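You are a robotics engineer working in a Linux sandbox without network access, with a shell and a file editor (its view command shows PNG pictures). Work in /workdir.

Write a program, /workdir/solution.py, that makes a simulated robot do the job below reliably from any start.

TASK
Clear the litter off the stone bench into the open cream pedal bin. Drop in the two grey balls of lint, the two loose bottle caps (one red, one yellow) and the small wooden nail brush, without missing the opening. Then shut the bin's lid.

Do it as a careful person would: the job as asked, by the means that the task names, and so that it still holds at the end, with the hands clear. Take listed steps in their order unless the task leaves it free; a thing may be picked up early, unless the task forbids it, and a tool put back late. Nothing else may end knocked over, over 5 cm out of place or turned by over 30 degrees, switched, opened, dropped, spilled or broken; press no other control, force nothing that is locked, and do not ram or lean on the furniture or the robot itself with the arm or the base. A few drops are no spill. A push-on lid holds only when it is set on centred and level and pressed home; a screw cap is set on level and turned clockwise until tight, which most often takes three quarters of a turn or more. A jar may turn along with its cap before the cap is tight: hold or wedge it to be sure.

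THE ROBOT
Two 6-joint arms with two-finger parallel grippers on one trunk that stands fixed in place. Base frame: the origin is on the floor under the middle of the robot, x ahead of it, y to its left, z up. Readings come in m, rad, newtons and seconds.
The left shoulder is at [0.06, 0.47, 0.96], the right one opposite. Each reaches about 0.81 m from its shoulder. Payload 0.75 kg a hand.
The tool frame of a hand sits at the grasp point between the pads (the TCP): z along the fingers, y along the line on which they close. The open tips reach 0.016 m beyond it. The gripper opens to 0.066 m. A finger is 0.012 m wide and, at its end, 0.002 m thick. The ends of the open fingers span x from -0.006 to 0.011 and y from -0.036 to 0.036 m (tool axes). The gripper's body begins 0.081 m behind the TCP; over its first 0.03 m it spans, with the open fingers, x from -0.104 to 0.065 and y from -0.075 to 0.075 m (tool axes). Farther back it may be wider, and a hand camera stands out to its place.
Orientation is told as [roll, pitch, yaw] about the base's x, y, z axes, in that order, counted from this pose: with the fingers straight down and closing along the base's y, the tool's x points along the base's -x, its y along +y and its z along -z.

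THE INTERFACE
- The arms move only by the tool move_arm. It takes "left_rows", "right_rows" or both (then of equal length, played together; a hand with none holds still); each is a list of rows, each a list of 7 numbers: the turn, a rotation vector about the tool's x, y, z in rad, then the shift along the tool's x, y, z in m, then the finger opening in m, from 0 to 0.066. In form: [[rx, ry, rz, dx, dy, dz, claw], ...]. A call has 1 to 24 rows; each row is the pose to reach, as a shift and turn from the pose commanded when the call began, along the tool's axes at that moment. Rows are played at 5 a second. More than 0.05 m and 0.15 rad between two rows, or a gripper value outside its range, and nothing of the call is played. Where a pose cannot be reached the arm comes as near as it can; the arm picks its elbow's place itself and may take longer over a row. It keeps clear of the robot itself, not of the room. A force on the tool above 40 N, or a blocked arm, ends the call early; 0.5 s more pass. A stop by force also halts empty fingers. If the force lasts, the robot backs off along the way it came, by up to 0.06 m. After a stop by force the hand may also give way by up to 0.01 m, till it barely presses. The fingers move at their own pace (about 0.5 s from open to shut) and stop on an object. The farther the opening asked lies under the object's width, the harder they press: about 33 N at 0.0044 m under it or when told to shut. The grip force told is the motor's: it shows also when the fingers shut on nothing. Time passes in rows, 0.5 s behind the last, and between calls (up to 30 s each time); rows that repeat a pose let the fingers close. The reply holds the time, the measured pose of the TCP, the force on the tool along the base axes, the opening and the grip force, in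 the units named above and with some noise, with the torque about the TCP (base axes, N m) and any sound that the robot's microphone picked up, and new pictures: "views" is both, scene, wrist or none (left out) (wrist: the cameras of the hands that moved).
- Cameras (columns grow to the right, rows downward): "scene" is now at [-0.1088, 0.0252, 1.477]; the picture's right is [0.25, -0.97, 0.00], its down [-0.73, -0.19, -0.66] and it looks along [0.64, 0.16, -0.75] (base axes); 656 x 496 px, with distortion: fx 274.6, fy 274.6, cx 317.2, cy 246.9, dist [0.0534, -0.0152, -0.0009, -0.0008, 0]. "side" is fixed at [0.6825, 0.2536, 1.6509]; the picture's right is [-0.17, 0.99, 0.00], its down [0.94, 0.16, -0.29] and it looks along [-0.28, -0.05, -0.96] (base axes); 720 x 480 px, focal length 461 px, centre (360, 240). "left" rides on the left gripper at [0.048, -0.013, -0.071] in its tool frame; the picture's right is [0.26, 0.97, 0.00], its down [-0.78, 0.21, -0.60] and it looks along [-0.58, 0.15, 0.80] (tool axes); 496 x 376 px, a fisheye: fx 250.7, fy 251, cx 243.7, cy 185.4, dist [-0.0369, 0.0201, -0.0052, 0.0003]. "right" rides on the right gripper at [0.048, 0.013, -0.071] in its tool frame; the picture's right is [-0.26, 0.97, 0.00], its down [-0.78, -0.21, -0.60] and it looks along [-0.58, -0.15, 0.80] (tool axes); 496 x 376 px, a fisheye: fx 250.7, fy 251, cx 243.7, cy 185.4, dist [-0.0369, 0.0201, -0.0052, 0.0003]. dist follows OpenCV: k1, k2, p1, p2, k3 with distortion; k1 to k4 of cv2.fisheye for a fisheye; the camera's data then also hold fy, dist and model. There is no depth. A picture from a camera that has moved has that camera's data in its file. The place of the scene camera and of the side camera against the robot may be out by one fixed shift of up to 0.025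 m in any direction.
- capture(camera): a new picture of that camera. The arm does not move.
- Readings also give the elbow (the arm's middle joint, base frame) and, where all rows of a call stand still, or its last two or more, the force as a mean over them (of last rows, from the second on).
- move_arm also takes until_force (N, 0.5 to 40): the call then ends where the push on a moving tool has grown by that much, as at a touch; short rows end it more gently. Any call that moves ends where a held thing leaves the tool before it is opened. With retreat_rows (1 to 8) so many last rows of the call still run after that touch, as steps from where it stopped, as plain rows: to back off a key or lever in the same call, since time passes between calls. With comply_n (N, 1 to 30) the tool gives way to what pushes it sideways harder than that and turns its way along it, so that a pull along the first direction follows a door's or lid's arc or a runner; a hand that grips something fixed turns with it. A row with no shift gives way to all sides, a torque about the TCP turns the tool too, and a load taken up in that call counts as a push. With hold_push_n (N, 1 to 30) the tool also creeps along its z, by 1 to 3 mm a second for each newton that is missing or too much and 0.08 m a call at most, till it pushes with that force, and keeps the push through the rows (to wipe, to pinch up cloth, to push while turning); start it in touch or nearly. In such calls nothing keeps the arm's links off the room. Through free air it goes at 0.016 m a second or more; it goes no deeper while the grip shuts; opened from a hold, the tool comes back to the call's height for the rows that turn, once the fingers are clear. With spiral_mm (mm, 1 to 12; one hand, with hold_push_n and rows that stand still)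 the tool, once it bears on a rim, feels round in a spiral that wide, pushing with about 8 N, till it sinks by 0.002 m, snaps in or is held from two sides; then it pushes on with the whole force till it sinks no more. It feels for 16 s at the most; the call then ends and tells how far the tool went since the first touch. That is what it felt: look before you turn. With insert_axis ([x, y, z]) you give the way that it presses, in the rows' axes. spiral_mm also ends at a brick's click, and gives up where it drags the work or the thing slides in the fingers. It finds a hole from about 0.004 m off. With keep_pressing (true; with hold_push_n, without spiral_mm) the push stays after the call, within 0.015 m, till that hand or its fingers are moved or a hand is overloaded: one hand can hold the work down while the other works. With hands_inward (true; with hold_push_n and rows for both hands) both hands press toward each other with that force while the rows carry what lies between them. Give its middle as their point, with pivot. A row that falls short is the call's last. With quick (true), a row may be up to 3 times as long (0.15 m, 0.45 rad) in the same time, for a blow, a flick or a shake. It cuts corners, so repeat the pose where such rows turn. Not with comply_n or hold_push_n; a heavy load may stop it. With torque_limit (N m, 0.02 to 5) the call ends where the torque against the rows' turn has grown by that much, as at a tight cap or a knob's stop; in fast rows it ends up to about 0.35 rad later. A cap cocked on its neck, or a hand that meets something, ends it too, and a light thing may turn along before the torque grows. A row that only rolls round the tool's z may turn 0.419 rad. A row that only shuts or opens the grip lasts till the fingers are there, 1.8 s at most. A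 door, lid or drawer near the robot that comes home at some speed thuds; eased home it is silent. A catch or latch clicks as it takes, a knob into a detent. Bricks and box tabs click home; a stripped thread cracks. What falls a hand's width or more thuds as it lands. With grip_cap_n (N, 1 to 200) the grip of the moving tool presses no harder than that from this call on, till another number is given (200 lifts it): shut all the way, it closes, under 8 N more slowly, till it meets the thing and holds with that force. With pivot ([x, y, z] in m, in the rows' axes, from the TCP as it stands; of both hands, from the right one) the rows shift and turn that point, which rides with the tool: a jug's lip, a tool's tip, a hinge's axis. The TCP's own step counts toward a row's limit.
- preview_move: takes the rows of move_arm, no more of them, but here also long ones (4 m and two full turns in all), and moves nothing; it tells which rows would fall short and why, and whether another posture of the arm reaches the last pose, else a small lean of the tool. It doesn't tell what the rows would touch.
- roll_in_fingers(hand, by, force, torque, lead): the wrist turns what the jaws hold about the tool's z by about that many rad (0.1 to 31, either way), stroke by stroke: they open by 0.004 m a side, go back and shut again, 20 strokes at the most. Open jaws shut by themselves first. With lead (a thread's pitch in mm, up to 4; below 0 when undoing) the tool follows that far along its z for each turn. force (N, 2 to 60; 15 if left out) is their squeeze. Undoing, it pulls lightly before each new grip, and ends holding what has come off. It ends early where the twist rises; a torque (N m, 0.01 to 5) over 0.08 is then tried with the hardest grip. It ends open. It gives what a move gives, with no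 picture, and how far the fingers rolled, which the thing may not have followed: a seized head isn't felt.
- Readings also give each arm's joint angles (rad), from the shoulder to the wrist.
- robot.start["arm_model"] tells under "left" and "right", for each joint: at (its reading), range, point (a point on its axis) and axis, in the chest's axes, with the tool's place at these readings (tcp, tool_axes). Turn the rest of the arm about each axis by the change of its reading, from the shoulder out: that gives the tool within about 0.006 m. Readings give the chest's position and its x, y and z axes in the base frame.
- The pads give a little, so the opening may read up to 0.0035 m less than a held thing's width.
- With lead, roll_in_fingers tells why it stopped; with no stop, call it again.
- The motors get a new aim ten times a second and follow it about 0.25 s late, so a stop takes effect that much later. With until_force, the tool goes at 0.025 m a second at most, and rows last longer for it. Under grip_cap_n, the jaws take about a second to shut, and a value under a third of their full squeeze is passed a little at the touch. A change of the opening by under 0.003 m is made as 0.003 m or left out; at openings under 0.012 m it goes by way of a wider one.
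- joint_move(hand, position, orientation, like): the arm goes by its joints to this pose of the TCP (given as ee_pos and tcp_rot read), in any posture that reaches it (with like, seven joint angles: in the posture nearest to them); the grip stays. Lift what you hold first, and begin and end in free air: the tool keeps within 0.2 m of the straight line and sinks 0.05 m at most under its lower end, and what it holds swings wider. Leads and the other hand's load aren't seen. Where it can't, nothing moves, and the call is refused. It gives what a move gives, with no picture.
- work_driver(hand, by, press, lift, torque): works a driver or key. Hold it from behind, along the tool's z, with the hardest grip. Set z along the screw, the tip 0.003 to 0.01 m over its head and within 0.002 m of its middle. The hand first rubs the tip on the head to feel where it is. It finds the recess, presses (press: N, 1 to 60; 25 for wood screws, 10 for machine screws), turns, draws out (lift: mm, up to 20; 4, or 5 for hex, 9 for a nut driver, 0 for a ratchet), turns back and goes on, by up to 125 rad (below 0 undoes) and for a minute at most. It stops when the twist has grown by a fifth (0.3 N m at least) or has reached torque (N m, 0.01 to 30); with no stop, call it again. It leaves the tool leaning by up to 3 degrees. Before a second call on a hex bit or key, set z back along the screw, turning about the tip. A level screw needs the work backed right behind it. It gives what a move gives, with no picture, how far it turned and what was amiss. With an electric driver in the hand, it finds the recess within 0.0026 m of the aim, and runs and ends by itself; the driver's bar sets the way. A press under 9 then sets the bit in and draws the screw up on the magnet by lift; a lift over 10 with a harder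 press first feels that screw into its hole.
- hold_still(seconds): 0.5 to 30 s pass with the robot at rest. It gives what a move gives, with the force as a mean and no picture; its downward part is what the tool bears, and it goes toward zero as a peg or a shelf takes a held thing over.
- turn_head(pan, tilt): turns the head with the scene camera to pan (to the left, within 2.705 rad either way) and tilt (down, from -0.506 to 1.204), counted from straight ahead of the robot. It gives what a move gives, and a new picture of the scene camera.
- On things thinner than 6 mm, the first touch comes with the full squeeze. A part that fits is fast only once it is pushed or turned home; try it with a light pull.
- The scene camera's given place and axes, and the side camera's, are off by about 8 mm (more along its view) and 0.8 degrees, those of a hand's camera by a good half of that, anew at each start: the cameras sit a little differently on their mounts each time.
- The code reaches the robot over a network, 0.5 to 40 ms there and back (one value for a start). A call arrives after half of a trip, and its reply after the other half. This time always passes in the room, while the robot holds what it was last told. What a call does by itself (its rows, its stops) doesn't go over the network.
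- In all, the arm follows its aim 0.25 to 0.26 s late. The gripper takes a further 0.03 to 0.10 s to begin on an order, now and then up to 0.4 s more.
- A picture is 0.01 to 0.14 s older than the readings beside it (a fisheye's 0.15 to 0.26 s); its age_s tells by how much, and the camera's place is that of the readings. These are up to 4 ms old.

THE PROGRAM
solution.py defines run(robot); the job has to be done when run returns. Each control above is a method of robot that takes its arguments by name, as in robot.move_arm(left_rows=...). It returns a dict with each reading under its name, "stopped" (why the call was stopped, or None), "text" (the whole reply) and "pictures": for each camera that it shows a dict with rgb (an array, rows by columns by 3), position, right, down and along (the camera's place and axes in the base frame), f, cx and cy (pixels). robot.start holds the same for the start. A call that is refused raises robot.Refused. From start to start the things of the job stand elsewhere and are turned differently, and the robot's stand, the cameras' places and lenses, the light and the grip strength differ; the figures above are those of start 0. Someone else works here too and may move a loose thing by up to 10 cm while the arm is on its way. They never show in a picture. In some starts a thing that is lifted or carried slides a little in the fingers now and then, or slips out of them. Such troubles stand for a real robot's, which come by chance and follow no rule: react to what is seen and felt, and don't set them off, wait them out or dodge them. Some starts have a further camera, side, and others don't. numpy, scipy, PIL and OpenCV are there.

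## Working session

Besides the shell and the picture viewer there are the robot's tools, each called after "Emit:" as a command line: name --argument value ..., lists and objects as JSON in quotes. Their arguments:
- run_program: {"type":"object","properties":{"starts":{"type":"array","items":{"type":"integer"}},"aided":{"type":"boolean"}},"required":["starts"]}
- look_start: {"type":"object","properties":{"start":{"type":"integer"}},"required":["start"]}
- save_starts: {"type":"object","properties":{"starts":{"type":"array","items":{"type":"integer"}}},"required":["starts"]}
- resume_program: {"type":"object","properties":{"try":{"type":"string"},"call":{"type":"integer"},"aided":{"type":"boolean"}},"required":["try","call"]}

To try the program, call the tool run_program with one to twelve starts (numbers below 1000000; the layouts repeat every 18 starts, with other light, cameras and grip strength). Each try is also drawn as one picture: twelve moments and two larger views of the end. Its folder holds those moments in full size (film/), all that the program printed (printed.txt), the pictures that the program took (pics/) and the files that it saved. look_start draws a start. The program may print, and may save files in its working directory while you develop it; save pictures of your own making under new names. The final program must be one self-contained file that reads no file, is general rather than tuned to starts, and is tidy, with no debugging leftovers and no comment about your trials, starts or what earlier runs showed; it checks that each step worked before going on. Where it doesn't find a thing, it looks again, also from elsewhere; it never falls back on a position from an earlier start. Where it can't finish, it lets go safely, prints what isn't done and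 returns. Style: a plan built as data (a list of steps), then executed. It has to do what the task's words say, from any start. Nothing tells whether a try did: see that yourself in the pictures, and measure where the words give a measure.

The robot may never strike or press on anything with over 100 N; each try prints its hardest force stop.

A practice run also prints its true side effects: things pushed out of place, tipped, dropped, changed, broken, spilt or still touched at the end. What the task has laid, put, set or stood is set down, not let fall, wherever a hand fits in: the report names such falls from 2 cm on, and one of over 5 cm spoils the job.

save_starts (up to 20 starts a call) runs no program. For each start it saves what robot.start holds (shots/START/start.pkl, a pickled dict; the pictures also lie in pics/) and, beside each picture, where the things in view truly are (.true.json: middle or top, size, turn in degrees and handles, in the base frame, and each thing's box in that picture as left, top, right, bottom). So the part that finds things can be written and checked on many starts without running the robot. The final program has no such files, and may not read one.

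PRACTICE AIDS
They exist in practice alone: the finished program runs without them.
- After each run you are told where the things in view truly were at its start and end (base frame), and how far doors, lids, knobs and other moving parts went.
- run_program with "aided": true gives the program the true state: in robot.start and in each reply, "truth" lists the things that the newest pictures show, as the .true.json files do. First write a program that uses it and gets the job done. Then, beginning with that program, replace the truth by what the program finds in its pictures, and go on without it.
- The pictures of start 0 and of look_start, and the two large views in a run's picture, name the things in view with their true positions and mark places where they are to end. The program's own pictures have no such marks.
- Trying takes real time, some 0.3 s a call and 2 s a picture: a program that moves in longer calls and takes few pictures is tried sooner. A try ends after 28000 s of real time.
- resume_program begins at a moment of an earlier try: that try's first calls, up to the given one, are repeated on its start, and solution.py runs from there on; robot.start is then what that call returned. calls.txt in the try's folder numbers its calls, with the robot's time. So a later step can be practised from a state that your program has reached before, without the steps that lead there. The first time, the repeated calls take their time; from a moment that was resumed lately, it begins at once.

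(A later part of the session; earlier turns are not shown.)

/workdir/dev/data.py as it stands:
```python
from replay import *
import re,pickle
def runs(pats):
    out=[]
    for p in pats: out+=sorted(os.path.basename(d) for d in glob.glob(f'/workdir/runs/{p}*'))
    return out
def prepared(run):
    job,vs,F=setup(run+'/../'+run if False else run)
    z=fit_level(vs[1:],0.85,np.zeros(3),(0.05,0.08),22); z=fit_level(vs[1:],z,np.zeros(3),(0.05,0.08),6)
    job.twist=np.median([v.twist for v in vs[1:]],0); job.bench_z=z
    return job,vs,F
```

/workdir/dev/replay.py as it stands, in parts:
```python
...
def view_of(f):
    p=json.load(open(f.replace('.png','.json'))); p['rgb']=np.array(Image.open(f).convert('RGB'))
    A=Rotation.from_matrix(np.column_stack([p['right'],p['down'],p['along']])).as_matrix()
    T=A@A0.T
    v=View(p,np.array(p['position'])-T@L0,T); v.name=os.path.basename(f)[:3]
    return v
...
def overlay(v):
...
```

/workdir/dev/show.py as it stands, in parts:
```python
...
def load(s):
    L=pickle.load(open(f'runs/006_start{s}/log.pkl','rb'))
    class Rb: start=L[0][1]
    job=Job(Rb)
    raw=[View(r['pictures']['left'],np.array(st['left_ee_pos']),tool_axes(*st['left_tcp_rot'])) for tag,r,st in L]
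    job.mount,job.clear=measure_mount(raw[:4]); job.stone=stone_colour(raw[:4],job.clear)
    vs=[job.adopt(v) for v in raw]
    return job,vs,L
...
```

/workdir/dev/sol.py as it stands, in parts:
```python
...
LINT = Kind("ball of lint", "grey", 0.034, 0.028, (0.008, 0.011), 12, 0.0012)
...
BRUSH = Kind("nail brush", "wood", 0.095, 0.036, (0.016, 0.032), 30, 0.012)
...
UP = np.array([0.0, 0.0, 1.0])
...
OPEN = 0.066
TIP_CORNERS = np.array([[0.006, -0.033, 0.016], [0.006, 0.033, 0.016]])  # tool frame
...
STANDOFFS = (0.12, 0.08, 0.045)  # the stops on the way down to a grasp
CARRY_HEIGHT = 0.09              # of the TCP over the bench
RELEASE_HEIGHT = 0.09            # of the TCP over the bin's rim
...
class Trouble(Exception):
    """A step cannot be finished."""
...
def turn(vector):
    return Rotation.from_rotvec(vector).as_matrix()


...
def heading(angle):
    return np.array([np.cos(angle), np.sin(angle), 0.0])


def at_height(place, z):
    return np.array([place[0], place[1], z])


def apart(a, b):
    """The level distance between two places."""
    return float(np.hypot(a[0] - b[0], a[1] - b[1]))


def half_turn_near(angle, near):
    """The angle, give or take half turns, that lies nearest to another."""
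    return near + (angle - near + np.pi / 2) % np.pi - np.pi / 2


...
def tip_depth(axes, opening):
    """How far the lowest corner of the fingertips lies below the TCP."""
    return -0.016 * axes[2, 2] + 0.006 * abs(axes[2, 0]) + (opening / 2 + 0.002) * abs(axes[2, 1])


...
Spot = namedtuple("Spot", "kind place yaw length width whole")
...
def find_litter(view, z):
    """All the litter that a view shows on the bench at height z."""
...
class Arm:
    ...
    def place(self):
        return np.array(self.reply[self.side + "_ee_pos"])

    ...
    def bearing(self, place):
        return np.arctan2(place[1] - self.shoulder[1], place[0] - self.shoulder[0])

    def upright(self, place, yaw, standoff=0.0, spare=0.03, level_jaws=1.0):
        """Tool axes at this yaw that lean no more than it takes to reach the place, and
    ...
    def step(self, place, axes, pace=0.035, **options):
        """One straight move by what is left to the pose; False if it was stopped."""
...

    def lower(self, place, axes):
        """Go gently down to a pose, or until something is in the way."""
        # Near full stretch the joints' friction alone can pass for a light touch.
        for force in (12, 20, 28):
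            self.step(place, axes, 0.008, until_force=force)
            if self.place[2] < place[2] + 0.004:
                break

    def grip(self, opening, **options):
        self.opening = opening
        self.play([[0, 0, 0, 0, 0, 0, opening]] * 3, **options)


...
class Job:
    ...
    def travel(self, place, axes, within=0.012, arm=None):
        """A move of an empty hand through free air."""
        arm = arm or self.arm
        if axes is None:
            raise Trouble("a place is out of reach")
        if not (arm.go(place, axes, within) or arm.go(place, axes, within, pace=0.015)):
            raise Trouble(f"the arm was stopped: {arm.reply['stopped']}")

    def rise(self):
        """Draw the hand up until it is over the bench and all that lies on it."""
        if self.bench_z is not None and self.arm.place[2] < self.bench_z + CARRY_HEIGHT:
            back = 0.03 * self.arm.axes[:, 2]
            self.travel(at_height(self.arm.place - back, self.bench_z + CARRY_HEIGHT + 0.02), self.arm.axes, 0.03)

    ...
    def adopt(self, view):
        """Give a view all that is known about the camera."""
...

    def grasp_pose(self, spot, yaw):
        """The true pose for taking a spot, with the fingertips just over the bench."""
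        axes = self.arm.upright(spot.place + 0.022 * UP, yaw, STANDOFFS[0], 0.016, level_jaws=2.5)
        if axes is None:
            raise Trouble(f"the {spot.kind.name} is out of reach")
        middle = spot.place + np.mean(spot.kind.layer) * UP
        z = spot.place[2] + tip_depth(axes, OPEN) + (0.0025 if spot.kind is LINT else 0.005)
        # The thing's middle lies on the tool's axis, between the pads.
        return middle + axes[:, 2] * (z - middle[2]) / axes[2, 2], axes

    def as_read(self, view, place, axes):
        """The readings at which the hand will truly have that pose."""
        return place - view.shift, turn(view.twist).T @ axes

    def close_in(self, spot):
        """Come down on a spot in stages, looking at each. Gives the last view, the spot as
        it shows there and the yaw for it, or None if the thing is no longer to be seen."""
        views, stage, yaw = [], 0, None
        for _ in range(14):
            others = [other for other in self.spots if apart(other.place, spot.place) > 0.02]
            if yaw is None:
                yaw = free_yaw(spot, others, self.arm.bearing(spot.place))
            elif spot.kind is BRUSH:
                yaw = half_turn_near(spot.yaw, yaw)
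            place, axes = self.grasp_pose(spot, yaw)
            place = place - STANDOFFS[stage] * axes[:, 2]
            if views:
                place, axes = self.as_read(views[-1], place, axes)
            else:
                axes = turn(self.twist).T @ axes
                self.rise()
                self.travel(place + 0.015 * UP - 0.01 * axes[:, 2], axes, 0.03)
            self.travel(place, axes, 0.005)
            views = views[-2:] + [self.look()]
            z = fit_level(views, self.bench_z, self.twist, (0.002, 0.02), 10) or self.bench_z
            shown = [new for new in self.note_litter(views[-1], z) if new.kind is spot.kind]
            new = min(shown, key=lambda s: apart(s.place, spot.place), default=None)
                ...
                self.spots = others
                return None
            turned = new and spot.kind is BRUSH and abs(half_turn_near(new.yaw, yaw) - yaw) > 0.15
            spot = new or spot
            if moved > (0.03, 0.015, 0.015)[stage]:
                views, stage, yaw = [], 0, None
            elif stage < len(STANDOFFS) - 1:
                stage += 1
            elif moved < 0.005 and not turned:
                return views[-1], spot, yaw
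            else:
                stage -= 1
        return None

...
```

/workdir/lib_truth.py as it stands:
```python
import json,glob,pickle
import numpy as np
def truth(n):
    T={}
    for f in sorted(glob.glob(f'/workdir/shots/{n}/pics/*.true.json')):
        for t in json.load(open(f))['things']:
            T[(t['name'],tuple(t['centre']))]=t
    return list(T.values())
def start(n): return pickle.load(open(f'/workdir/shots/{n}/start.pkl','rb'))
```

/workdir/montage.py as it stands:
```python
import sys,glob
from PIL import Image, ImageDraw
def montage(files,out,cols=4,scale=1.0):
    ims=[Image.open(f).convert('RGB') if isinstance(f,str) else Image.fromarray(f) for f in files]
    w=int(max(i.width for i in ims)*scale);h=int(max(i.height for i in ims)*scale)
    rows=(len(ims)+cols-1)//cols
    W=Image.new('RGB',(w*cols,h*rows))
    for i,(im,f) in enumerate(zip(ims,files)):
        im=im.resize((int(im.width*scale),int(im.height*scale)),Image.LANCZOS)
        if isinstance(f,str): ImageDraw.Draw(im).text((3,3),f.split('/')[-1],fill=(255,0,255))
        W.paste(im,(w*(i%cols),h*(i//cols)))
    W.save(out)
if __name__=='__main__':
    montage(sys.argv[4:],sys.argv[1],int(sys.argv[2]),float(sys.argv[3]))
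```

```bash
cd /workdir && awk '/yellow cap is in the bin/{f=1} f' runs/010_start108/log.txt | cut -c1-260 | grep -v capture | head -70
```

```text
## the yellow cap is in the bin
157.1 move l n=1 d=[-0.0, -0.0, -21.0] c=0.066 {} p=[0.4328, 0.1911, 0.9562] rot=[0.03, 0.03, 0.101] F=[-2.4, 1.8, -8.8] w=0.0658 g=0.1 stop=None 
159.2 move l n=8 d=[52.0, 238.0, -95.0] c=0.066 {} p=[0.3628, 0.4189, 1.0669] rot=[-0.028, -0.019, 0.005] F=[14.4, -3.2, 4.9] w=0.0658 g=0.1 stop=None 
160.4 hold l  {'seconds': 0.7} p=[0.3616, 0.4199, 1.0664] rot=[-0.028, -0.015, 0.007] F=[13.7, -3.4, 5.2] w=0.0658 g=0.0 stop=None 
162.9 move l n=9 d=[-297.0, 17.0, 62.0] c=0.066 {} p=[0.6567, 0.4344, 1.0147] rot=[-0.126, -0.314, 0.351] F=[-29.5, 0.3, -10.1] w=0.0658 g=0.1 stop=None 
163.6 move l n=1 d=[3.0, 5.0, 31.0] c=0.066 {} p=[0.6638, 0.4377, 0.9897] rot=[-0.114, -0.321, 0.361] F=[6.2, -0.2, 7.7] w=0.0658 g=0.1 stop=None 
164.4 move l n=1 d=[3.0, 1.0, 5.0] c=0.066 {} p=[0.6628, 0.4377, 0.9817] rot=[-0.114, -0.311, 0.365] F=[9.8, -1.1, 8.1] w=0.0658 g=0.0 stop=None 
165.6 hold l  {'seconds': 0.7} p=[0.6627, 0.4378, 0.9811] rot=[-0.112, -0.309, 0.364] F=[7.9, -1.4, 6.6] w=0.0658 g=0.2 stop=None 
166.6 move l n=2 d=[-4.0, 1.0, 41.0] c=0.066 {} p=[0.6789, 0.4433, 0.9465] rot=[-0.086, -0.347, 0.358] F=[7.0, 0.0, 7.1] w=0.0658 g=0.1 stop=None 
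167.8 hold l  {'seconds': 0.7} p=[0.6792, 0.4429, 0.945] rot=[-0.084, -0.349, 0.358] F=[7.1, 0.0, 6.6] w=0.0658 g=0.1 stop=None 
168.8 move l n=1 d=[1.0, -0.0, 34.0] c=0.066 {} p=[0.6868, 0.4429, 0.9064] rot=[-0.07, -0.33, 0.351] F=[-30.5, 1.9, -3.1] w=0.0658 g=0.1 stop=None 
169.6 move l n=1 d=[-5.0, -1.0, -5.0] c=0.066 {} p=[0.6918, 0.4424, 0.9131] rot=[-0.08, -0.348, 0.353] F=[-22.6, 0.8, -1.8] w=0.0658 g=0.1 stop=None 
170.9 hold l  {'seconds': 0.7} p=[0.6921, 0.4424, 0.913] rot=[-0.08, -0.349, 0.355] F=[-6.6, 1.2, 2.0] w=0.0658 g=0.0 stop=None 
172.5 move l n=6 d=[1.0, 6.0, 43.0] c=0.066 {'until_force': 12} p=[0.6924, 0.4427, 0.9056] rot=[-0.077, -0.342, 0.352] F=[8.3, -1.0, -1.3] w=0.0658 g=0.1 stop=stopped in row 3 (left hand): the force on the tool changed by as much as was asked; the commanded po
173.5 move l n=5 d=[-1.0, 5.0, 36.0] c=0.066 {'until_force': 20} p=[0.6923, 0.4428, 0.9091] rot=[-0.077, -0.342, 0.352] F=[1.0, -0.1, 0.4] w=0.0658 g=0.1 stop=stopped in row 2 (left hand): the force on the tool changed by as much as was asked; the commanded po
174.5 move l n=5 d=[0.0, 5.0, 39.0] c=0.066 {'until_force': 28} p=[0.6931, 0.443, 0.9081] rot=[-0.075, -0.34, 0.353] F=[-3.2, 0.4, -1.9] w=0.0658 g=0.1 stop=stopped in row 2 (left hand): the force on the tool changed by as much as was asked; the commanded pose
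175.8 hold l  {'seconds': 0.7} p=[0.6929, 0.443, 0.9082] rot=[-0.075, -0.339, 0.353] F=[-12.0, 1.4, -3.8] w=0.0658 g=0.1 stop=None 
## nail brush at [0.703 0.448 0.849], reached within [-11.   -6.3  36. ] mm
## the nail brush is not between the fingers
176.8 move l n=2 d=[-7.0, -1.0, -49.0] c=0.066 {} p=[0.6805, 0.4433, 0.9362] rot=[-0.066, -0.314, 0.347] F=[2.2, -0.3, -8.1] w=0.0658 g=0.0 stop=None 
179.3 move l n=10 d=[256.0, 73.0, -219.0] c=0.066 {} p=[0.3602, 0.4194, 1.0713] rot=[0.002, -0.047, 0.005] F=[14.8, -1.3, 5.1] w=0.0658 g=0.0 stop=None 
180.5 hold l  {'seconds': 0.7} p=[0.3584, 0.4194, 1.0711] rot=[0.003, -0.042, 0.004] F=[14.3, -1.4, 4.3] w=0.0658 g=0.1 stop=None 
183.2 move l n=9 d=[-298.0, 11.0, 76.0] c=0.066 {} p=[0.6554, 0.427, 1.0106] rot=[-0.084, -0.307, 0.347] F=[-32.0, 2.6, -11.0] w=0.0658 g=0.0 stop=None 
183.9 move l n=1 d=[0.0, 5.0, 29.0] c=0.066 {} p=[0.663, 0.432, 0.9897] rot=[-0.082, -0.321, 0.361] F=[6.9, -2.0, 6.7] w=0.0658 g=0.0 stop=None 
184.6 move l n=1 d=[3.0, 1.0, 6.0] c=0.066 {} p=[0.6627, 0.4335, 0.9805] rot=[-0.077, -0.311, 0.365] F=[7.9, -0.9, 8.6] w=0.0658 g=0.1 stop=None 
185.9 hold l  {'seconds': 0.7} p=[0.6626, 0.4337, 0.98] rot=[-0.077, -0.309, 0.365] F=[5.0, -1.0, 6.9] w=0.0658 g=0.1 stop=None 
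186.9 move l n=2 d=[-6.0, 3.0, 40.0] c=0.066 {} p=[0.6807, 0.4388, 0.9468] rot=[-0.086, -0.347, 0.359] F=[5.1, -1.3, 6.4] w=0.0658 g=0.0 stop=None 
188.1 hold l  {'seconds': 0.7} p=[0.6809, 0.439, 0.9452] rot=[-0.084, -0.345, 0.36] F=[1.7, -0.2, 4.8] w=0.0658 g=0.1 stop=None 
189.2 move l n=1 d=[1.0, 4.0, 34.0] c=0.066 {} p=[0.6887, 0.445, 0.9079] rot=[-0.073, -0.332, 0.349] F=[-31.6, 1.3, -2.9] w=0.0658 g=0.0 stop=None 
190.0 move l n=1 d=[-3.0, -2.0, -4.0] c=0.066 {} p=[0.6904, 0.4454, 0.9082] rot=[-0.075, -0.339, 0.349] F=[-10.1, 0.7, -0.2] w=0.0658 g=0.1 stop=None 
191.2 hold l  {'seconds': 0.7} p=[0.6906, 0.4454, 0.9083] rot=[-0.075, -0.34, 0.349] F=[-10.8, 1.4, 0.5] w=0.0658 g=0.0 stop=None 
192.7 move l n=5 d=[-1.0, 2.0, 38.0] c=0.066 {'until_force': 12} p=[0.6921, 0.4453, 0.906] rot=[-0.075, -0.342, 0.349] F=[19.6, -0.7, 2.8] w=0.0658 g=0.0 stop=stopped in row 2 (left hand): the force on the tool changed by as much as was asked; the commanded po
194.1 move l n=5 d=[-1.0, 2.0, 36.0] c=0.066 {'until_force': 20} p=[0.6929, 0.4465, 0.8994] rot=[-0.08, -0.339, 0.351] F=[12.0, -0.5, -0.6] w=0.0658 g=0.1 stop=stopped in row 3 (left hand): the force on the tool changed by as much as was asked; the commanded p
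195.5 move l n=4 d=[-2.0, 1.0, 29.0] c=0.066 {'until_force': 28} p=[0.6941, 0.4465, 0.8937] rot=[-0.084, -0.337, 0.354] F=[25.8, -1.3, 1.4] w=0.0658 g=0.0 stop=stopped in row 3 (left hand): the force on the tool changed by as much as was asked; the commanded p
196.8 hold l  {'seconds': 0.7} p=[0.6931, 0.4468, 0.8936] rot=[-0.082, -0.331, 0.353] F=[0.4, -0.3, -2.7] w=0.0658 g=0.1 stop=None 
## nail brush at [0.704 0.449 0.849], reached within [-11.1  -2.5  21.1] mm
## the nail brush is not between the fingers
197.7 move l n=2 d=[-11.0, -3.0, -63.0] c=0.066 {} p=[0.6809, 0.4461, 0.9398] rot=[-0.072, -0.309, 0.355] F=[-3.6, 0.5, -9.7] w=0.0658 g=0.0 stop=None 
200.3 move l n=10 d=[259.0, 72.0, -214.0] c=0.066 {} p=[0.3619, 0.421, 1.0707] rot=[0.004, -0.049, 0.002] F=[14.0, -1.8, 4.8] w=0.0658 g=0.0 stop=None 
201.5 hold l  {'seconds': 0.7} p=[0.3609, 0.421, 1.07] rot=[0.003, -0.046, 0.0] F=[14.6, -1.0, 5.1] w=0.0658 g=0.0 stop=None 
203.9 move l n=9 d=[-296.0, 11.0, 76.0] c=0.066 {} p=[0.6525, 0.4288, 1.0128] rot=[-0.085, -0.306, 0.349] F=[-29.5, 2.5, -10.9] w=0.0658 g=0.1 stop=None 
204.7 move l n=1 d=[-2.0, 3.0, 32.0] c=0.066 {} p=[0.6653, 0.4327, 0.9891] rot=[-0.082, -0.323, 0.359] F=[6.9, -0.2, 7.4] w=0.0658 g=0.1 stop=None 
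205.4 move l n=1 d=[4.0, 1.0, 5.0] c=0.066 {} p=[0.664, 0.4329, 0.9814] rot=[-0.077, -0.312, 0.358] F=[8.5, -2.5, 7.6] w=0.0658 g=0.1 stop=None 
206.6 hold l  {'seconds': 0.7} p=[0.6641, 0.433, 0.9806] rot=[-0.077, -0.312, 0.358] F=[7.1, -1.5, 6.6] w=0.0658 g=0.0 stop=None 
207.7 move l n=2 d=[-4.0, 4.0, 40.0] c=0.066 {} p=[0.6788, 0.4392, 0.9457] rot=[-0.086, -0.342, 0.352] F=[7.4, -0.7, 5.8] w=0.0658 g=0.0 stop=None 
208.9 hold l  {'seconds': 0.7} p=[0.6791, 0.4394, 0.9449] rot=[-0.084, -0.342, 0.352] F=[5.9, -1.0, 6.8] w=0.0658 g=0.0 stop=None 
209.8 move l n=1 d=[-1.0, 4.0, 35.0] c=0.066 {} p=[0.6864, 0.4447, 0.9061] rot=[-0.075, -0.326, 0.351] F=[-30.8, 0.8, -3.3] w=0.0658 g=0.2 stop=None 
210.6 move l n=1 d=[-6.0, -2.0, -5.0] c=0.066 {} p=[0.6923, 0.4451, 0.9118] rot=[-0.082, -0.344, 0.354] F=[-25.9, 0.7, -2.2] w=0.0658 g=0.0 stop=None 
211.8 hold l  {'seconds': 0.7} p=[0.6925, 0.4454, 0.9119] rot=[-0.082, -0.344, 0.354] F=[-22.2, 0.9, -1.3] w=0.0658 g=0.0 stop=None 
213.7 move l n=6 d=[2.0, 3.0, 41.0] c=0.066 {'until_force': 12} p=[0.6946, 0.4473, 0.8953] rot=[-0.077, -0.335, 0.354] F=[-6.5, 0.9, -3.9] w=0.0658 g=0.2 stop=stopped in row 4 (left hand): the force on the tool changed by as much as was asked; the commanded po
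214.9 move l n=4 d=[-1.0, 0.0, 25.0] c=0.066 {'until_force': 20} p=[0.6968, 0.4472, 0.8993] rot=[-0.082, -0.344, 0.356] F=[19.9, -1.4, 5.0] w=0.0658 g=0.1 stop=stopped in row 3 (left hand): the force on the tool changed by as much as was asked; the commanded p
216.7 move l n=4 d=[2.0, 2.0, 28.0] c=0.066 {'until_force': 28} p=[0.6997, 0.4474, 0.8811] rot=[-0.084, -0.345, 0.356] F=[2.7, -0.2, -2.5] w=0.0658 g=0.1 stop=stopped in row 4 (left hand): the force on the tool changed by as much as was asked; the commanded po
217.9 hold l  {'seconds': 0.7} p=[0.6996, 0.4475, 0.8811] rot=[-0.084, -0.345, 0.356] F=[12.6, -1.6, -0.1] w=0.0658 g=0.1 stop=None 
## nail brush at [0.703 0.449 0.849], reached within [-4.2 -1.7  9. ] mm
219.5 move l n=3 d=[0, 0, 0] c=0.000 {'grip_cap_n': 30} p=[0.6987, 0.4471, 0.8792] rot=[-0.087, -0.341, 0.358] F=[4.1, -0.6, -0.6] w=0.035 g=26.8 stop=None 
220.6 move l n=3 d=[-16.0, -4.0, -66.0] c=0.000 {} p=[0.6893, 0.4478, 0.9298] rot=[-0.073, -0.316, 0.347] F=[-1.5, 0.2, -9.4] w=0.035 g=27.5 stop=None 
223.2 move l n=10 d=[218.0, 48.0, -82.0] c=0.000 {} p=[0.4569, 0.4226, 0.9461] rot=[0.0, -0.042, 0.112] F=[17.1, -1.2, -1.5] w=0.035 g=27.4 stop=None 
224.9 move l n=6 d=[47.0, -230.0, 7.0] c=0.000 {} p=[0.4324, 0.1924, 0.9445] rot=[0.003, -0.017, 0.093] F=[-15.2, 12.2, -5.6] w=0.035 g=27.1 stop=None 
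226.1 hold l  {'seconds': 0.7} p=[0.4331, 0.1912, 0.9446] rot=[0.004, -0.018, 0.094] F=[-14.9, 12.0, -4.2] w=0.035 g=27.4 stop=None 
## DBG dark nan
228.3 move l n=8 d=[3.0, -4.0, 319.0] c=0.000 {} p=[0.4315, 0.1863, 0.6279] rot=[0.007, 0.009, 0.105] F=[-13.4, 9.4, 8.7] w=0.035 g=27.0 stop=None 
229.6 hold l  {'seconds': 0.7} p=[0.4322, 0.1859, 0.6269] rot=[0.007, 0.007, 0.105] F=[-12.0, 7.9, 9.3] w=0.035 g=27.3 stop=None 
## DBG dark 1.0
230.9 move l n=3 d=[0, 0, 0] c=0.066 {} p=[0.4332, 0.1842, 0.6269] rot=[-0.003, 0.005, 0.103] F=[-5.8, 3.9, 7.5] w=0.066 g=0.0 stop=None heard: thud
232.2 hold l  {'seconds': 0.7} p=[0.4334, 0.1842, 0.6268] rot=[-0.003, 0.005, 0.103] F=[-6.1, 3.3, 7.3] w=0.066 g=0.1 stop=None 
234.8 move l n=10 d=[1.0, -1.0, -330.0] c=0.066 {} p=[0.4314, 0.1859, 0.9378] rot=[0.023, 0.03, 0.104] F=[-0.5, 1.3, -9.6] w=0.066 g=0.1 stop=None 
## the nail brush is in the bin
236.9 move l n=8 d=[50.0, 243.0, -115.0] c=0.066 {} p=[0.3598, 0.4186, 1.0659] rot=[-0.026, -0.021, 0.005] F=[14.2, -3.5, 6.3] w=0.066 g=0.1 stop=None 
238.1 hold l  {'seconds': 0.7} p=[0.3592, 0.4196, 1.0659] rot=[-0.025, -0.017, 0.007] F=[14.0, -4.0, 4.3] w=0.066 g=0.0 stop=None 
239.4 move l n=3 d=[-71.0, 70.0, 15.0] c=0.066 {} p=[0.4253, 0.4909, 1.0557] rot=[-0.01, -0.016, -0.004] F=[-15.1, -1.4, -8.4] w=0.066 g=0.1 stop=None 
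```

View /workdir/runs/010_start109/film.png

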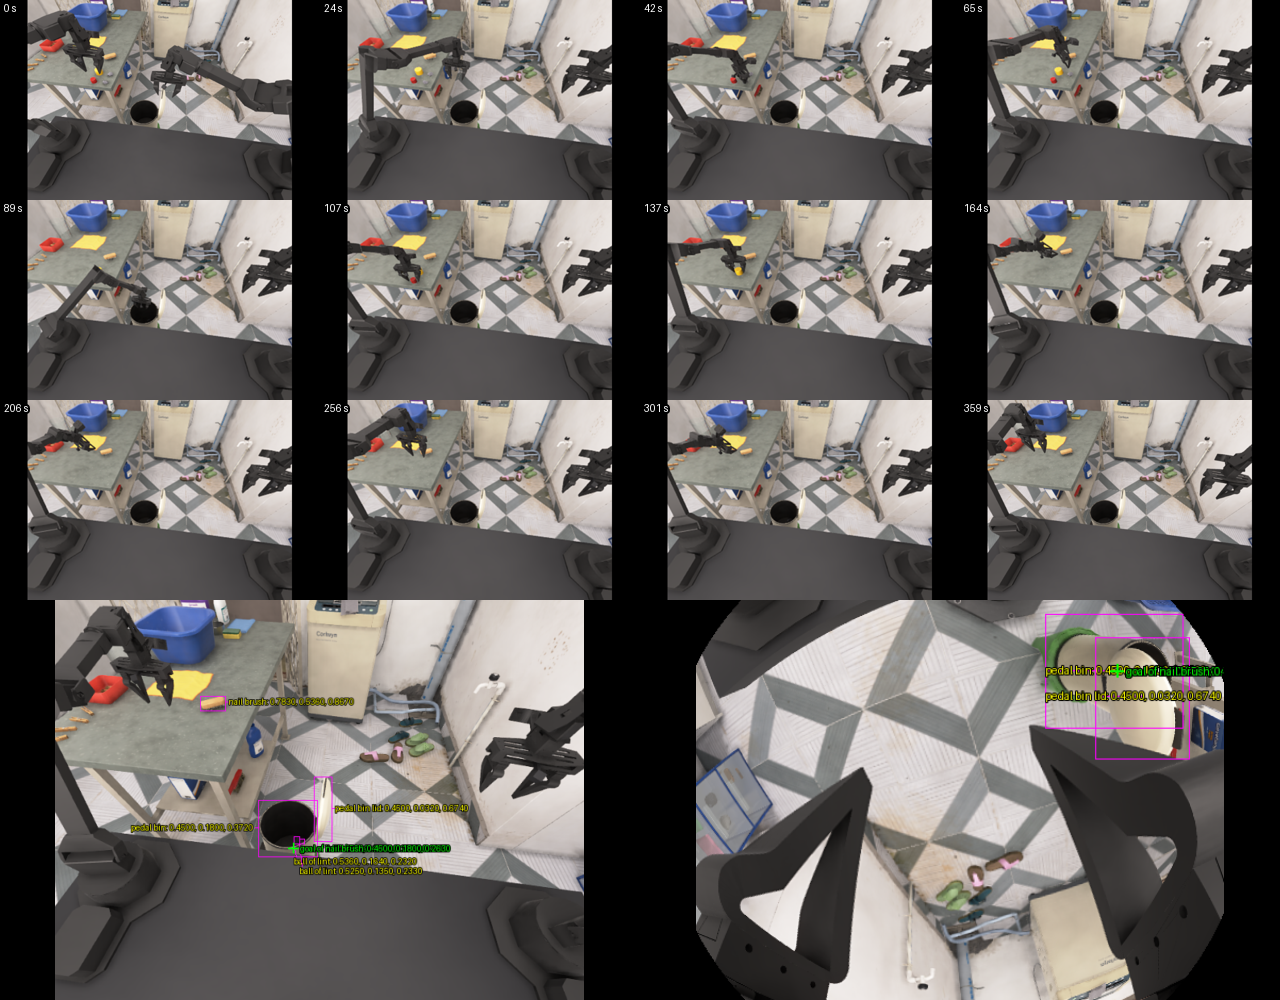

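```bash
cd /workdir/dev && cat > t19.py <<'EOF'
from data import *
job,vs,F=prepared(sys.argv[1]); z=job.bench_z
ims=[]
for f in F[5:]:
    v=job.adopt(view_of(f))
    if v.tcp[0]<0.6: continue
    S=find_litter(v,z)
    print(v.name,v.tcp.round(3),v.place.round(3),[(s.kind.colour,s.place[:2].round(3).tolist(),round(np.degrees(s.yaw)),round(s.length*1000),round(s.width*1000),bool(s.whole)) for s in S])
    ims.append(overlay(v))
    if len(ims)==8: break
montage(ims,'/workdir/o.png',4,0.95)
a=job.arm; print(a.shoulder,a.stretch,a.hand_length)
print(lib_truth.start(0)['arm_model']['left'])
EOF
python t19.py 010_start109
```

```text
164 [0.67  0.523 0.983] [0.606 0.571 1.022] [('wood', [0.727, 0.481], -53, 97, 36, True)]
167 [0.69  0.505 0.948] [0.625 0.552 0.987] [('wood', [0.785, 0.535], -53, 96, 36, False)]
172 [0.689 0.585 0.939] [0.609 0.625 0.936] []
182 [0.687 0.575 0.951] [0.607 0.615 0.96 ] [('wood', [0.788, 0.534], -52, 101, 36, True)]
186 [0.723 0.561 0.923] [0.642 0.599 0.925] []
193 [0.691 0.574 0.941] [0.61  0.612 0.944] []
200 [0.689 0.578 0.951] [0.609 0.618 0.958] [('wood', [0.789, 0.533], -52, 104, 37, True)]
204 [0.721 0.56  0.922] [0.64  0.598 0.925] []
[0.0601 0.4701 0.9599] 0.6057613278720906 0.1997097143355826
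{'at': [0.318, -0.12811, 0.0, 1.77064, -0.00087, 1.50936, 0.31556], 'range': [[-3.05433, 3.05433], [-1.81514, 1.22173], [0.0, 0.0], [0.03491, 3.10669], [-3.05433, 3.05433], [-1.8326, 2.19911], [-3.05433, 3.05433]], 'point': [[0.06, 0.47, -0.048], [0.06, 0.47, 0.0], [0.06, 0.47, 0.0], [0.0797, 0.4635, 0.3051], [0.2692, 0.4012, 0.2908], [0.3639, 0.37, 0.2836], [0.3629, 0.3704, 0.1789]], 'axis': [[0.0, 0.0, -1.0], [0.3126, 0.9499, 0.0], [0.0, 0.0, 0.0], [0.3126, 0.9499, 0.0], [-0.9474, 0.3118, 0.0718], [0.3127, 0.9499, 0.001], [0.0095, -0.0041, 0.9999]], 'slides': [False, False, False, False, False, False, False], 'tcp': [0.3621, 0.3708, 0.0839], 'tool_axes': [[-1.0, 0.0016, 0.0087], [0.0016, 1.0, 0.0041], [-0.0087, 0.0041, -1.0]]}
```

View /workdir/o.png

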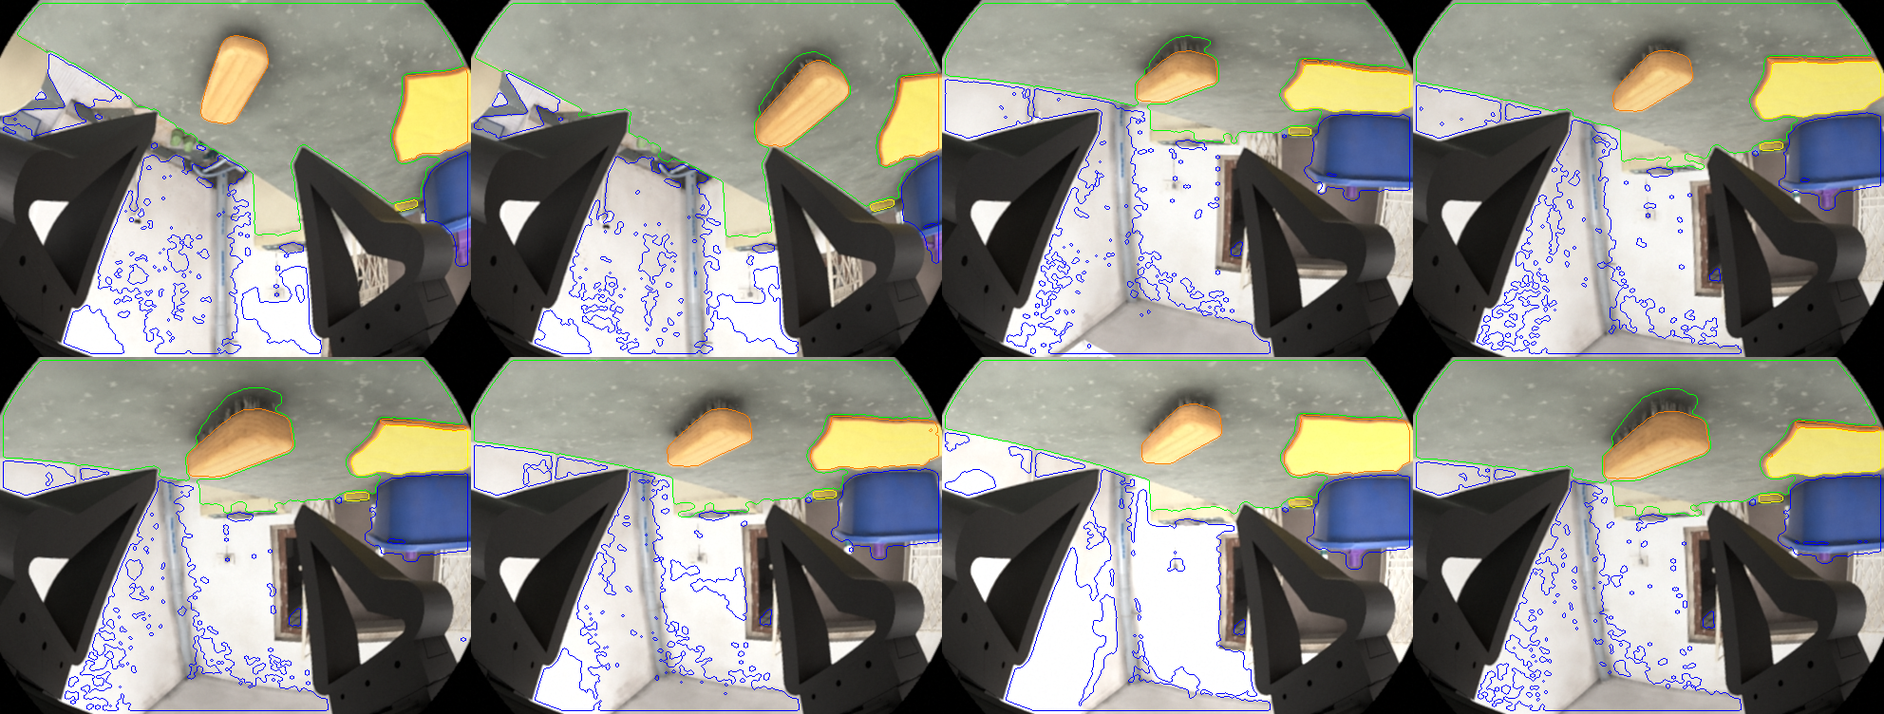

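```bash
cd /workdir/dev && cat > t20.py <<'EOF'
from replay import *
import glob,json
class Rb: start=lib_truth.start(0)
job=Job(Rb)
import re
seen=set()
for s in range(18):
    f=sorted(glob.glob(f'/workdir/shots/{s}/pics/*true.json'))
    for g in f:
        T=json.load(open(g))
        if s==0 and g==f[0]: print(str(T)[:900])
        things=T if isinstance(T,list) else T.get('things',T)
        b=[t for t in things if 'brush' in str(t.get('name',''))]
        if b: break
    if not b: print(s,'none'); continue
    b=b[0]
    p=np.array(b.get('middle')); yaw=np.radians(b.get('turn',b.get('turn_deg',0)))
    spot=Spot(BRUSH,at_height(p,0.85),yaw,0.095,0.036,True)
    y=half_turn_near(yaw,job.arm.bearing(p))
    place,axes=job.grasp_pose(spot,y)
    print(s,p,round(np.degrees(y)),'r %.3f'%apart(p,job.arm.shoulder),'lean %.0f'%np.degrees(np.arccos(-axes[2,2])),'jaw tilt %.0f'%np.degrees(np.arcsin(abs(axes[2,1]))))
EOF
python t20.py; grep -h "nail brush at\|truly" /workdir/runs/009_start107/printed.txt
```

```text
{'time_s': 0.0, 'things': [{'name': 'ball of lint', 'centre': [0.448, 0.421, 0.858], 'corners': [[0.463, 0.425, 0.855], [0.448, 0.436, 0.863], [0.436, 0.422, 0.856], [0.445, 0.402, 0.857]], 'top_z': 0.869, 'box': [228, 134, 270, 166]}, {'name': 'pedal bin', 'centre': [0.45, 0.18, 0.372], 'size': [0.25, 0.25, 0.345], 'yaw': 180.0, 'tilt': 0, 'foot_top_z': [0.2, 0.545], 'box': [77, 13, 204, 127]}, {'name': 'ball of lint', 'centre': [0.53, 0.417, 0.859], 'corners': [[0.546, 0.413, 0.866], [0.525, 0.436, 0.857], [0.515, 0.417, 0.858], [0.535, 0.401, 0.855]], 'top_z': 0.869, 'box': [219, 188, 254, 215]}, {'name': 'lid', 'centre': [0.45, 0.5, 0.864], 'size': [0.036, 0.036, 0.028], 'yaw': -90.0, 'tilt': 0, 'foot_top_z': [0.85, 0.878], 'box': [298, 143, 327, 178]}, {'name':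 'lid', 'centre': [0.54, 0.5, 0.868], 'size': [0.05, 0.05, 0.036], 'yaw': -90.0, 'tilt': 0, 'foot_top_z': [0.85, 0.886], 'bo
nail brush at [0.551 0.531 0.851], reached within [ 0.9 -0.1  0.4] mmTraceback (most recent call last):
  File "/workdir/dev/t20.py", line 18, in <module>
    spot=Spot(BRUSH,at_height(p,0.85),yaw,0.095,0.036,True)
                    ~~~~~~~~~^^^^^^^^
  File "/workdir/dev/sol.py", line 80, in at_height
    return np.array([place[0], place[1], z])
                     ~~~~~^^^
IndexError: too many indices for array: array is 0-dimensional, but 1 were indexed
```

```bash
cd /workdir/dev && sed -i "s/b.get('middle')/b['centre']/; s/b.get('turn',b.get('turn_deg',0))/b['yaw']/; /print(str(T)/d" t20.py && python t20.py; python - <<'EOF'
import json,glob
T=json.load(open(sorted(glob.glob('/workdir/shots/0/pics/*true.json'))[0]))
print([t for t in T['things'] if 'brush' in t['name']])
EOF
```

```text
0 [0.7   0.445 0.867] 17 r 0.640 lean 18 jaw tilt 2
1 [0.724 0.484 0.867] -53 r 0.664 lean 33 jaw tilt 7
2 [0.663 0.488 0.867] -48 r 0.603 lean 13 jaw tilt 4
3 [0.668 0.484 0.867] 27 r 0.608 lean 12 jaw tilt 2
4 [0.657 0.432 0.867] 76 r 0.598 lean 14 jaw tilt 8
5 [0.668 0.57  0.867] 15 r 0.616 lean 14 jaw tilt 0
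6 [0.691 0.445 0.867] 21 r 0.631 lean 16 jaw tilt 2
7 [0.617 0.416 0.867] 20 r 0.560 lean 4 jaw tilt 0
8 [0.624 0.535 0.867] 79 r 0.568 lean 6 jaw tilt 4
9 [0.671 0.46  0.867] -3 r 0.611 lean 12 jaw tilt 0
10 [0.662 0.497 0.867] -17 r 0.603 lean 12 jaw tilt 0
11 [0.613 0.536 0.867] 76 r 0.557 lean 4 jaw tilt 2
12 [0.585 0.375 0.867] -91 r 0.533 lean 0 jaw tilt 0
13 [0.735 0.492 0.867] -62 r 0.675 lean 35 jaw tilt 14
14 [0.721 0.467 0.867] 74 r 0.661 lean 30 jaw tilt 16
15 [0.655 0.348 0.867] -21 r 0.607 lean 12 jaw tilt 0
16 [0.695 0.578 0.867] -6 r 0.644 lean 20 jaw tilt 0
17 [0.596 0.48  0.867] 81 r 0.536 lean 0 jaw tilt 0
[{'name': 'nail brush', 'centre': [0.7, 0.445, 0.867], 'size': [0.095, 0.036, 0.034], 'yaw': 17.0, 'tilt': 0, 'foot_top_z': [0.85, 0.884], 'box': [221, 257, 246, 297]}]
```

```bash
cd /workdir/dev && python - <<'EOF'
s=open('sol.py').read()
old=s[s.index('    def lower(self, place, axes):'):s.index('    def grip(self, opening')]
new='''    def lower(self, place, axes):
        """Go gently down to a pose, or until something is in the way."""
        # Near full stretch the joints' friction alone passes for a touch.
        stretched = self.reply[self.side + "_joint angles"][3] < 0.9
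        for force in (12, 20, 28):
            free = self.step(place, axes, 0.008, **({} if stretched else {"until_force": force}))
            short = self.place[2] - place[2]
            if short < 0.004 or stretched and (short > 0.014 or not free):
                break

'''
s=s.replace(old,new)
old=s[s.index('    def grasp_pose(self, spot, yaw):'):s.index('    def as_read(self')]
new='''    def grasp_pose(self, spot, yaw):
        """The true pose for taking a spot, with the fingertips just over the bench;
        None if the hand would have to lean too much."""
        axes = self.arm.upright(spot.place + 0.022 * UP, yaw, STANDOFFS[0], 0.016, level_jaws=2.5)
        if axes is None or -axes[2, 2] < np.cos(MOST_LEAN) or abs(axes[2, 1]) > np.sin(MOST_LEAN / 2):
            return None
        middle = spot.place + np.mean(spot.kind.layer) * UP
        z = spot.place[2] + tip_depth(axes, OPEN) + (0.0025 if spot.kind is LINT else 0.005)
        # The thing's middle lies on the tool's axis, between the pads.
        return middle + axes[:, 2] * (z - middle[2]) / axes[2, 2], axes

    def draw_nearer(self, spot, pull=0.09):
        """Press the shut fingertips on a thing that lies too far off, and slide it nearer."""
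        arm, yaw = self.arm, self.arm.bearing(spot.place)
        top = spot.place + spot.kind.layer[1] * UP
        for beyond in (0.006, 0.0, -0.006, -0.012):
            touch = top + beyond * heading(yaw)
            axes = arm.upright(touch + 0.012 * (UP - heading(yaw)), yaw, spare=0.016)
            if axes is not None:
                break
        else:
            raise Trouble(f"the {spot.kind.name} is out of reach")
        print(f"drawing the {spot.kind.name} nearer from {spot.place.round(3)}")
        place = touch - axes @ TIP_CORNERS.mean(0)
        axes = turn(self.twist).T @ axes
        self.rise()
        arm.grip(0.0, grip_cap_n=12)
        self.travel(place + 0.03 * UP - 0.04 * axes[:, 2], axes, 0.03)
        self.travel(place + 0.018 * UP, axes, 0.005)
        arm.step(place - 0.010 * UP, axes, 0.006)
        arm.step(arm.place - pull * heading(yaw), axes, 0.008)
        self.travel(arm.place + 0.04 * UP, axes, 0.03)
        self.rise()
        arm.grip(OPEN)

'''
s=s.replace(old,new)
s=s.replace('''            place, axes = self.grasp_pose(spot, yaw)
            place = place - STANDOFFS[stage] * axes[:, 2]
''','''            pose = self.grasp_pose(spot, yaw)
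            if pose is None:
                self.draw_nearer(spot)
                self.spots = others
                return None
            place, axes = pose
            place = place - STANDOFFS[stage] * axes[:, 2]
''')
s=s.replace('''CARRY_HEIGHT = 0.09 ''','''MOST_LEAN = np.radians(39)       # of the hand in a grasp; the jaws may tilt half as much
CARRY_HEIGHT = 0.09 ''')
s=s.replace('''            elif moved < 0.005 and not turned:
                return views[-1], spot, yaw
''','''            elif moved < 0.005 and not turned and self.grasp_pose(spot, yaw):
                return views[-1], spot, yaw
''')
open('sol.py','w').write(s)
EOF
cd /workdir && cat dev/sol.py dev/tail.py > solution.py && python -c "import solution"; grep -o "left_joint angles.*" runs/010_start108/calls.txt | head -2; head -5 runs/010_start108/calls.txt; python -c "
import lib_truth; print(list(lib_truth.start(0).keys()))"
```

```text
1 1.0 s move_arm
2 3.7 s move_arm
3 4.9 s hold_still
4 5.0 s capture
5 6.1 s move_arm
['stopped', 'text', 'clock', 'left_ee_pos', 'left_tcp_rot', 'left_contact_force', 'left_wrist_torque', 'left_width', 'left_finger_force', 'left_joint angles', 'left_elbow', 'right_ee_pos', 'right_tcp_rot', 'right_contact_force', 'right_wrist_torque', 'right_width', 'right_finger_force', 'right_joint angles', 'right_elbow', 'chest position', 'chest axes', 'head pan, tilt', 'pictures', 'arm_model']
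```

Emit:
run_program --starts '[109]'

```text
start 109: the program ran to its end; ended at 230 s after 196 calls; force stops 0; side effects: none; picture: runs/011_start109/film.png
truly, at the start (base frame, m): ball of lint middle [0.448, 0.421, 0.858]; pedal bin middle [0.45, 0.18, 0.372], turned 180.0 degrees; ball of lint middle [0.53, 0.417, 0.859]; lid middle [0.45, 0.5, 0.864], turned -90.0 degrees; lid middle [0.54, 0.5, 0.868], turned -90.0 degrees; nail brush middle [0.724, 0.484, 0.867], turned 127.0 degrees; pedal bin lid middle [0.45, 0.032, 0.674], turned to 94.0 degrees (shut 0.0, open 94.0)
truly, at the end (base frame, m): ball of lint middle [0.542, 0.144, 0.232]; pedal bin middle [0.45, 0.18, 0.372], turned 180.0 degrees; ball of lint middle [0.486, 0.261, 0.233]; lid middle [0.42, 0.098, 0.238], turned -7.0 degrees; lid middle [0.535, 0.212, 0.242], turned -11.0 degrees; nail brush middle [0.469, 0.204, 0.242], turned 144.0 degrees; pedal bin lid middle [0.45, 0.181, 0.563], turned to -0.0 degrees (shut 0.0, open 94.0)
truly, parts that move: pedal bin lid turns from 0 (shut) to 94 (open) degrees: 94 at the start, -0 to 94 on the way, -0 at the end; pedal turns from 0 (shut) to 6 (open) degrees: -0 at the start, -0 to -0 on the way, -0 at the end
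bench at height 0.851 with: ball of lint, red cap, nail brush, ball of lint, yellow cap
bin's rim at [0.45  0.181 0.518], radius 0.122, hinge towards 270 degrees, lid at 102
ball of lint at [0.451 0.419 0.851], reached within [0.5 1.5 3. ] mm
DBG dark 1.0
DBG dark 1.0
the ball of lint is in the bin
ball of lint at [0.532 0.417 0.852], reached within [2.2 0.3 1.1] mm
DBG dark 1.0
DBG dark 1.0
the ball of lint is in the bin
red cap at [0.451 0.499 0.851], reached within [1.9 0.7 0.9] mm
DBG dark 0.93735224
DBG dark 0.98529536
the red cap is in the bin
yellow cap at [0.541 0.5   0.852], reached within [-2.2 -1.9 -1.5] mm
DBG dark 0.95597786
DBG dark 0.98031497
the yellow cap is in the bin
nail brush at [0.727 0.484 0.852], reached within [-1.2 -0.2  0.1] mm
DBG dark 0.96290994
DBG dark 0.97870755
the nail brush is in the bin
the lid is shut
all done
```

```bash
cd /workdir && grep -n " 17[01]\.[0-9] s" runs/010_start109/calls.txt; cat > dev/exp1.py <<'EOF'

PLAN = [("survey_bench",), ("locate_bin",), ("throw_away", BRUSH)]
EOF
cat dev/sol.py dev/exp1.py dev/tail.py > solution.py
```

```text
150:150 170.5 s hold_still
151:151 170.5 s capture
```

Emit:
resume_program --try "010_start109" --call 150

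```text
start 109: the program ran to its end; ended at 348 s after 111 calls; force stops 0; side effects: none; picture: runs/012_start109/film.png
truly, at the start (base frame, m): ball of lint middle [0.448, 0.421, 0.858]; pedal bin middle [0.45, 0.18, 0.372], turned 180.0 degrees; ball of lint middle [0.53, 0.417, 0.859]; lid middle [0.45, 0.5, 0.864], turned -90.0 degrees; lid middle [0.54, 0.5, 0.868], turned -90.0 degrees; nail brush middle [0.724, 0.484, 0.867], turned 127.0 degrees; pedal bin lid middle [0.45, 0.032, 0.674], turned to 94.0 degrees (shut 0.0, open 94.0)
truly, at the end (base frame, m): ball of lint middle [0.536, 0.164, 0.232]; pedal bin middle [0.45, 0.18, 0.372], turned 180.0 degrees; ball of lint middle [0.525, 0.135, 0.233]; lid middle [0.439, 0.188, 0.238], turned -98.0 degrees; lid middle [0.436, 0.188, 0.242], turned -96.0 degrees; nail brush middle [0.756, 0.532, 0.867], turned 126.0 degrees; pedal bin lid middle [0.45, 0.032, 0.674], turned to 94.0 degrees (shut 0.0, open 94.0); yellow duster middle [0.944, 0.756, 0.852], its own corners [[0.815, 0.883, 0.851], [0.814, 0.645, 0.854], [1.057, 0.642, 0.851], [1.058, 0.877, 0.852]], 100% lying open
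truly, parts that move: pedal bin lid turns from 0 (shut) to 94 (open) degrees: 94 at the start, 94 to 94 on the way, 94 at the end; pedal turns from 0 (shut) to 6 (open) degrees: -0 at the start, -0 to -0 on the way, -0 at the end
bench at height 0.849 with: nail brush
bin's rim at [0.447 0.18  0.551], radius 0.113, hinge towards 273 degrees, lid at 102
drawing the nail brush nearer from [0.786 0.535 0.849]
drawing the nail brush nearer from [0.757 0.523 0.849]
drawing the nail brush nearer from [0.736 0.525 0.849]
drawing the nail brush nearer from [0.749 0.539 0.849]
drawing the nail brush nearer from [0.748 0.537 0.849]
drawing the nail brush nearer from [0.746 0.539 0.849]
drawing the nail brush nearer from [0.742 0.539 0.849]
not done: throw away the nail brush
```

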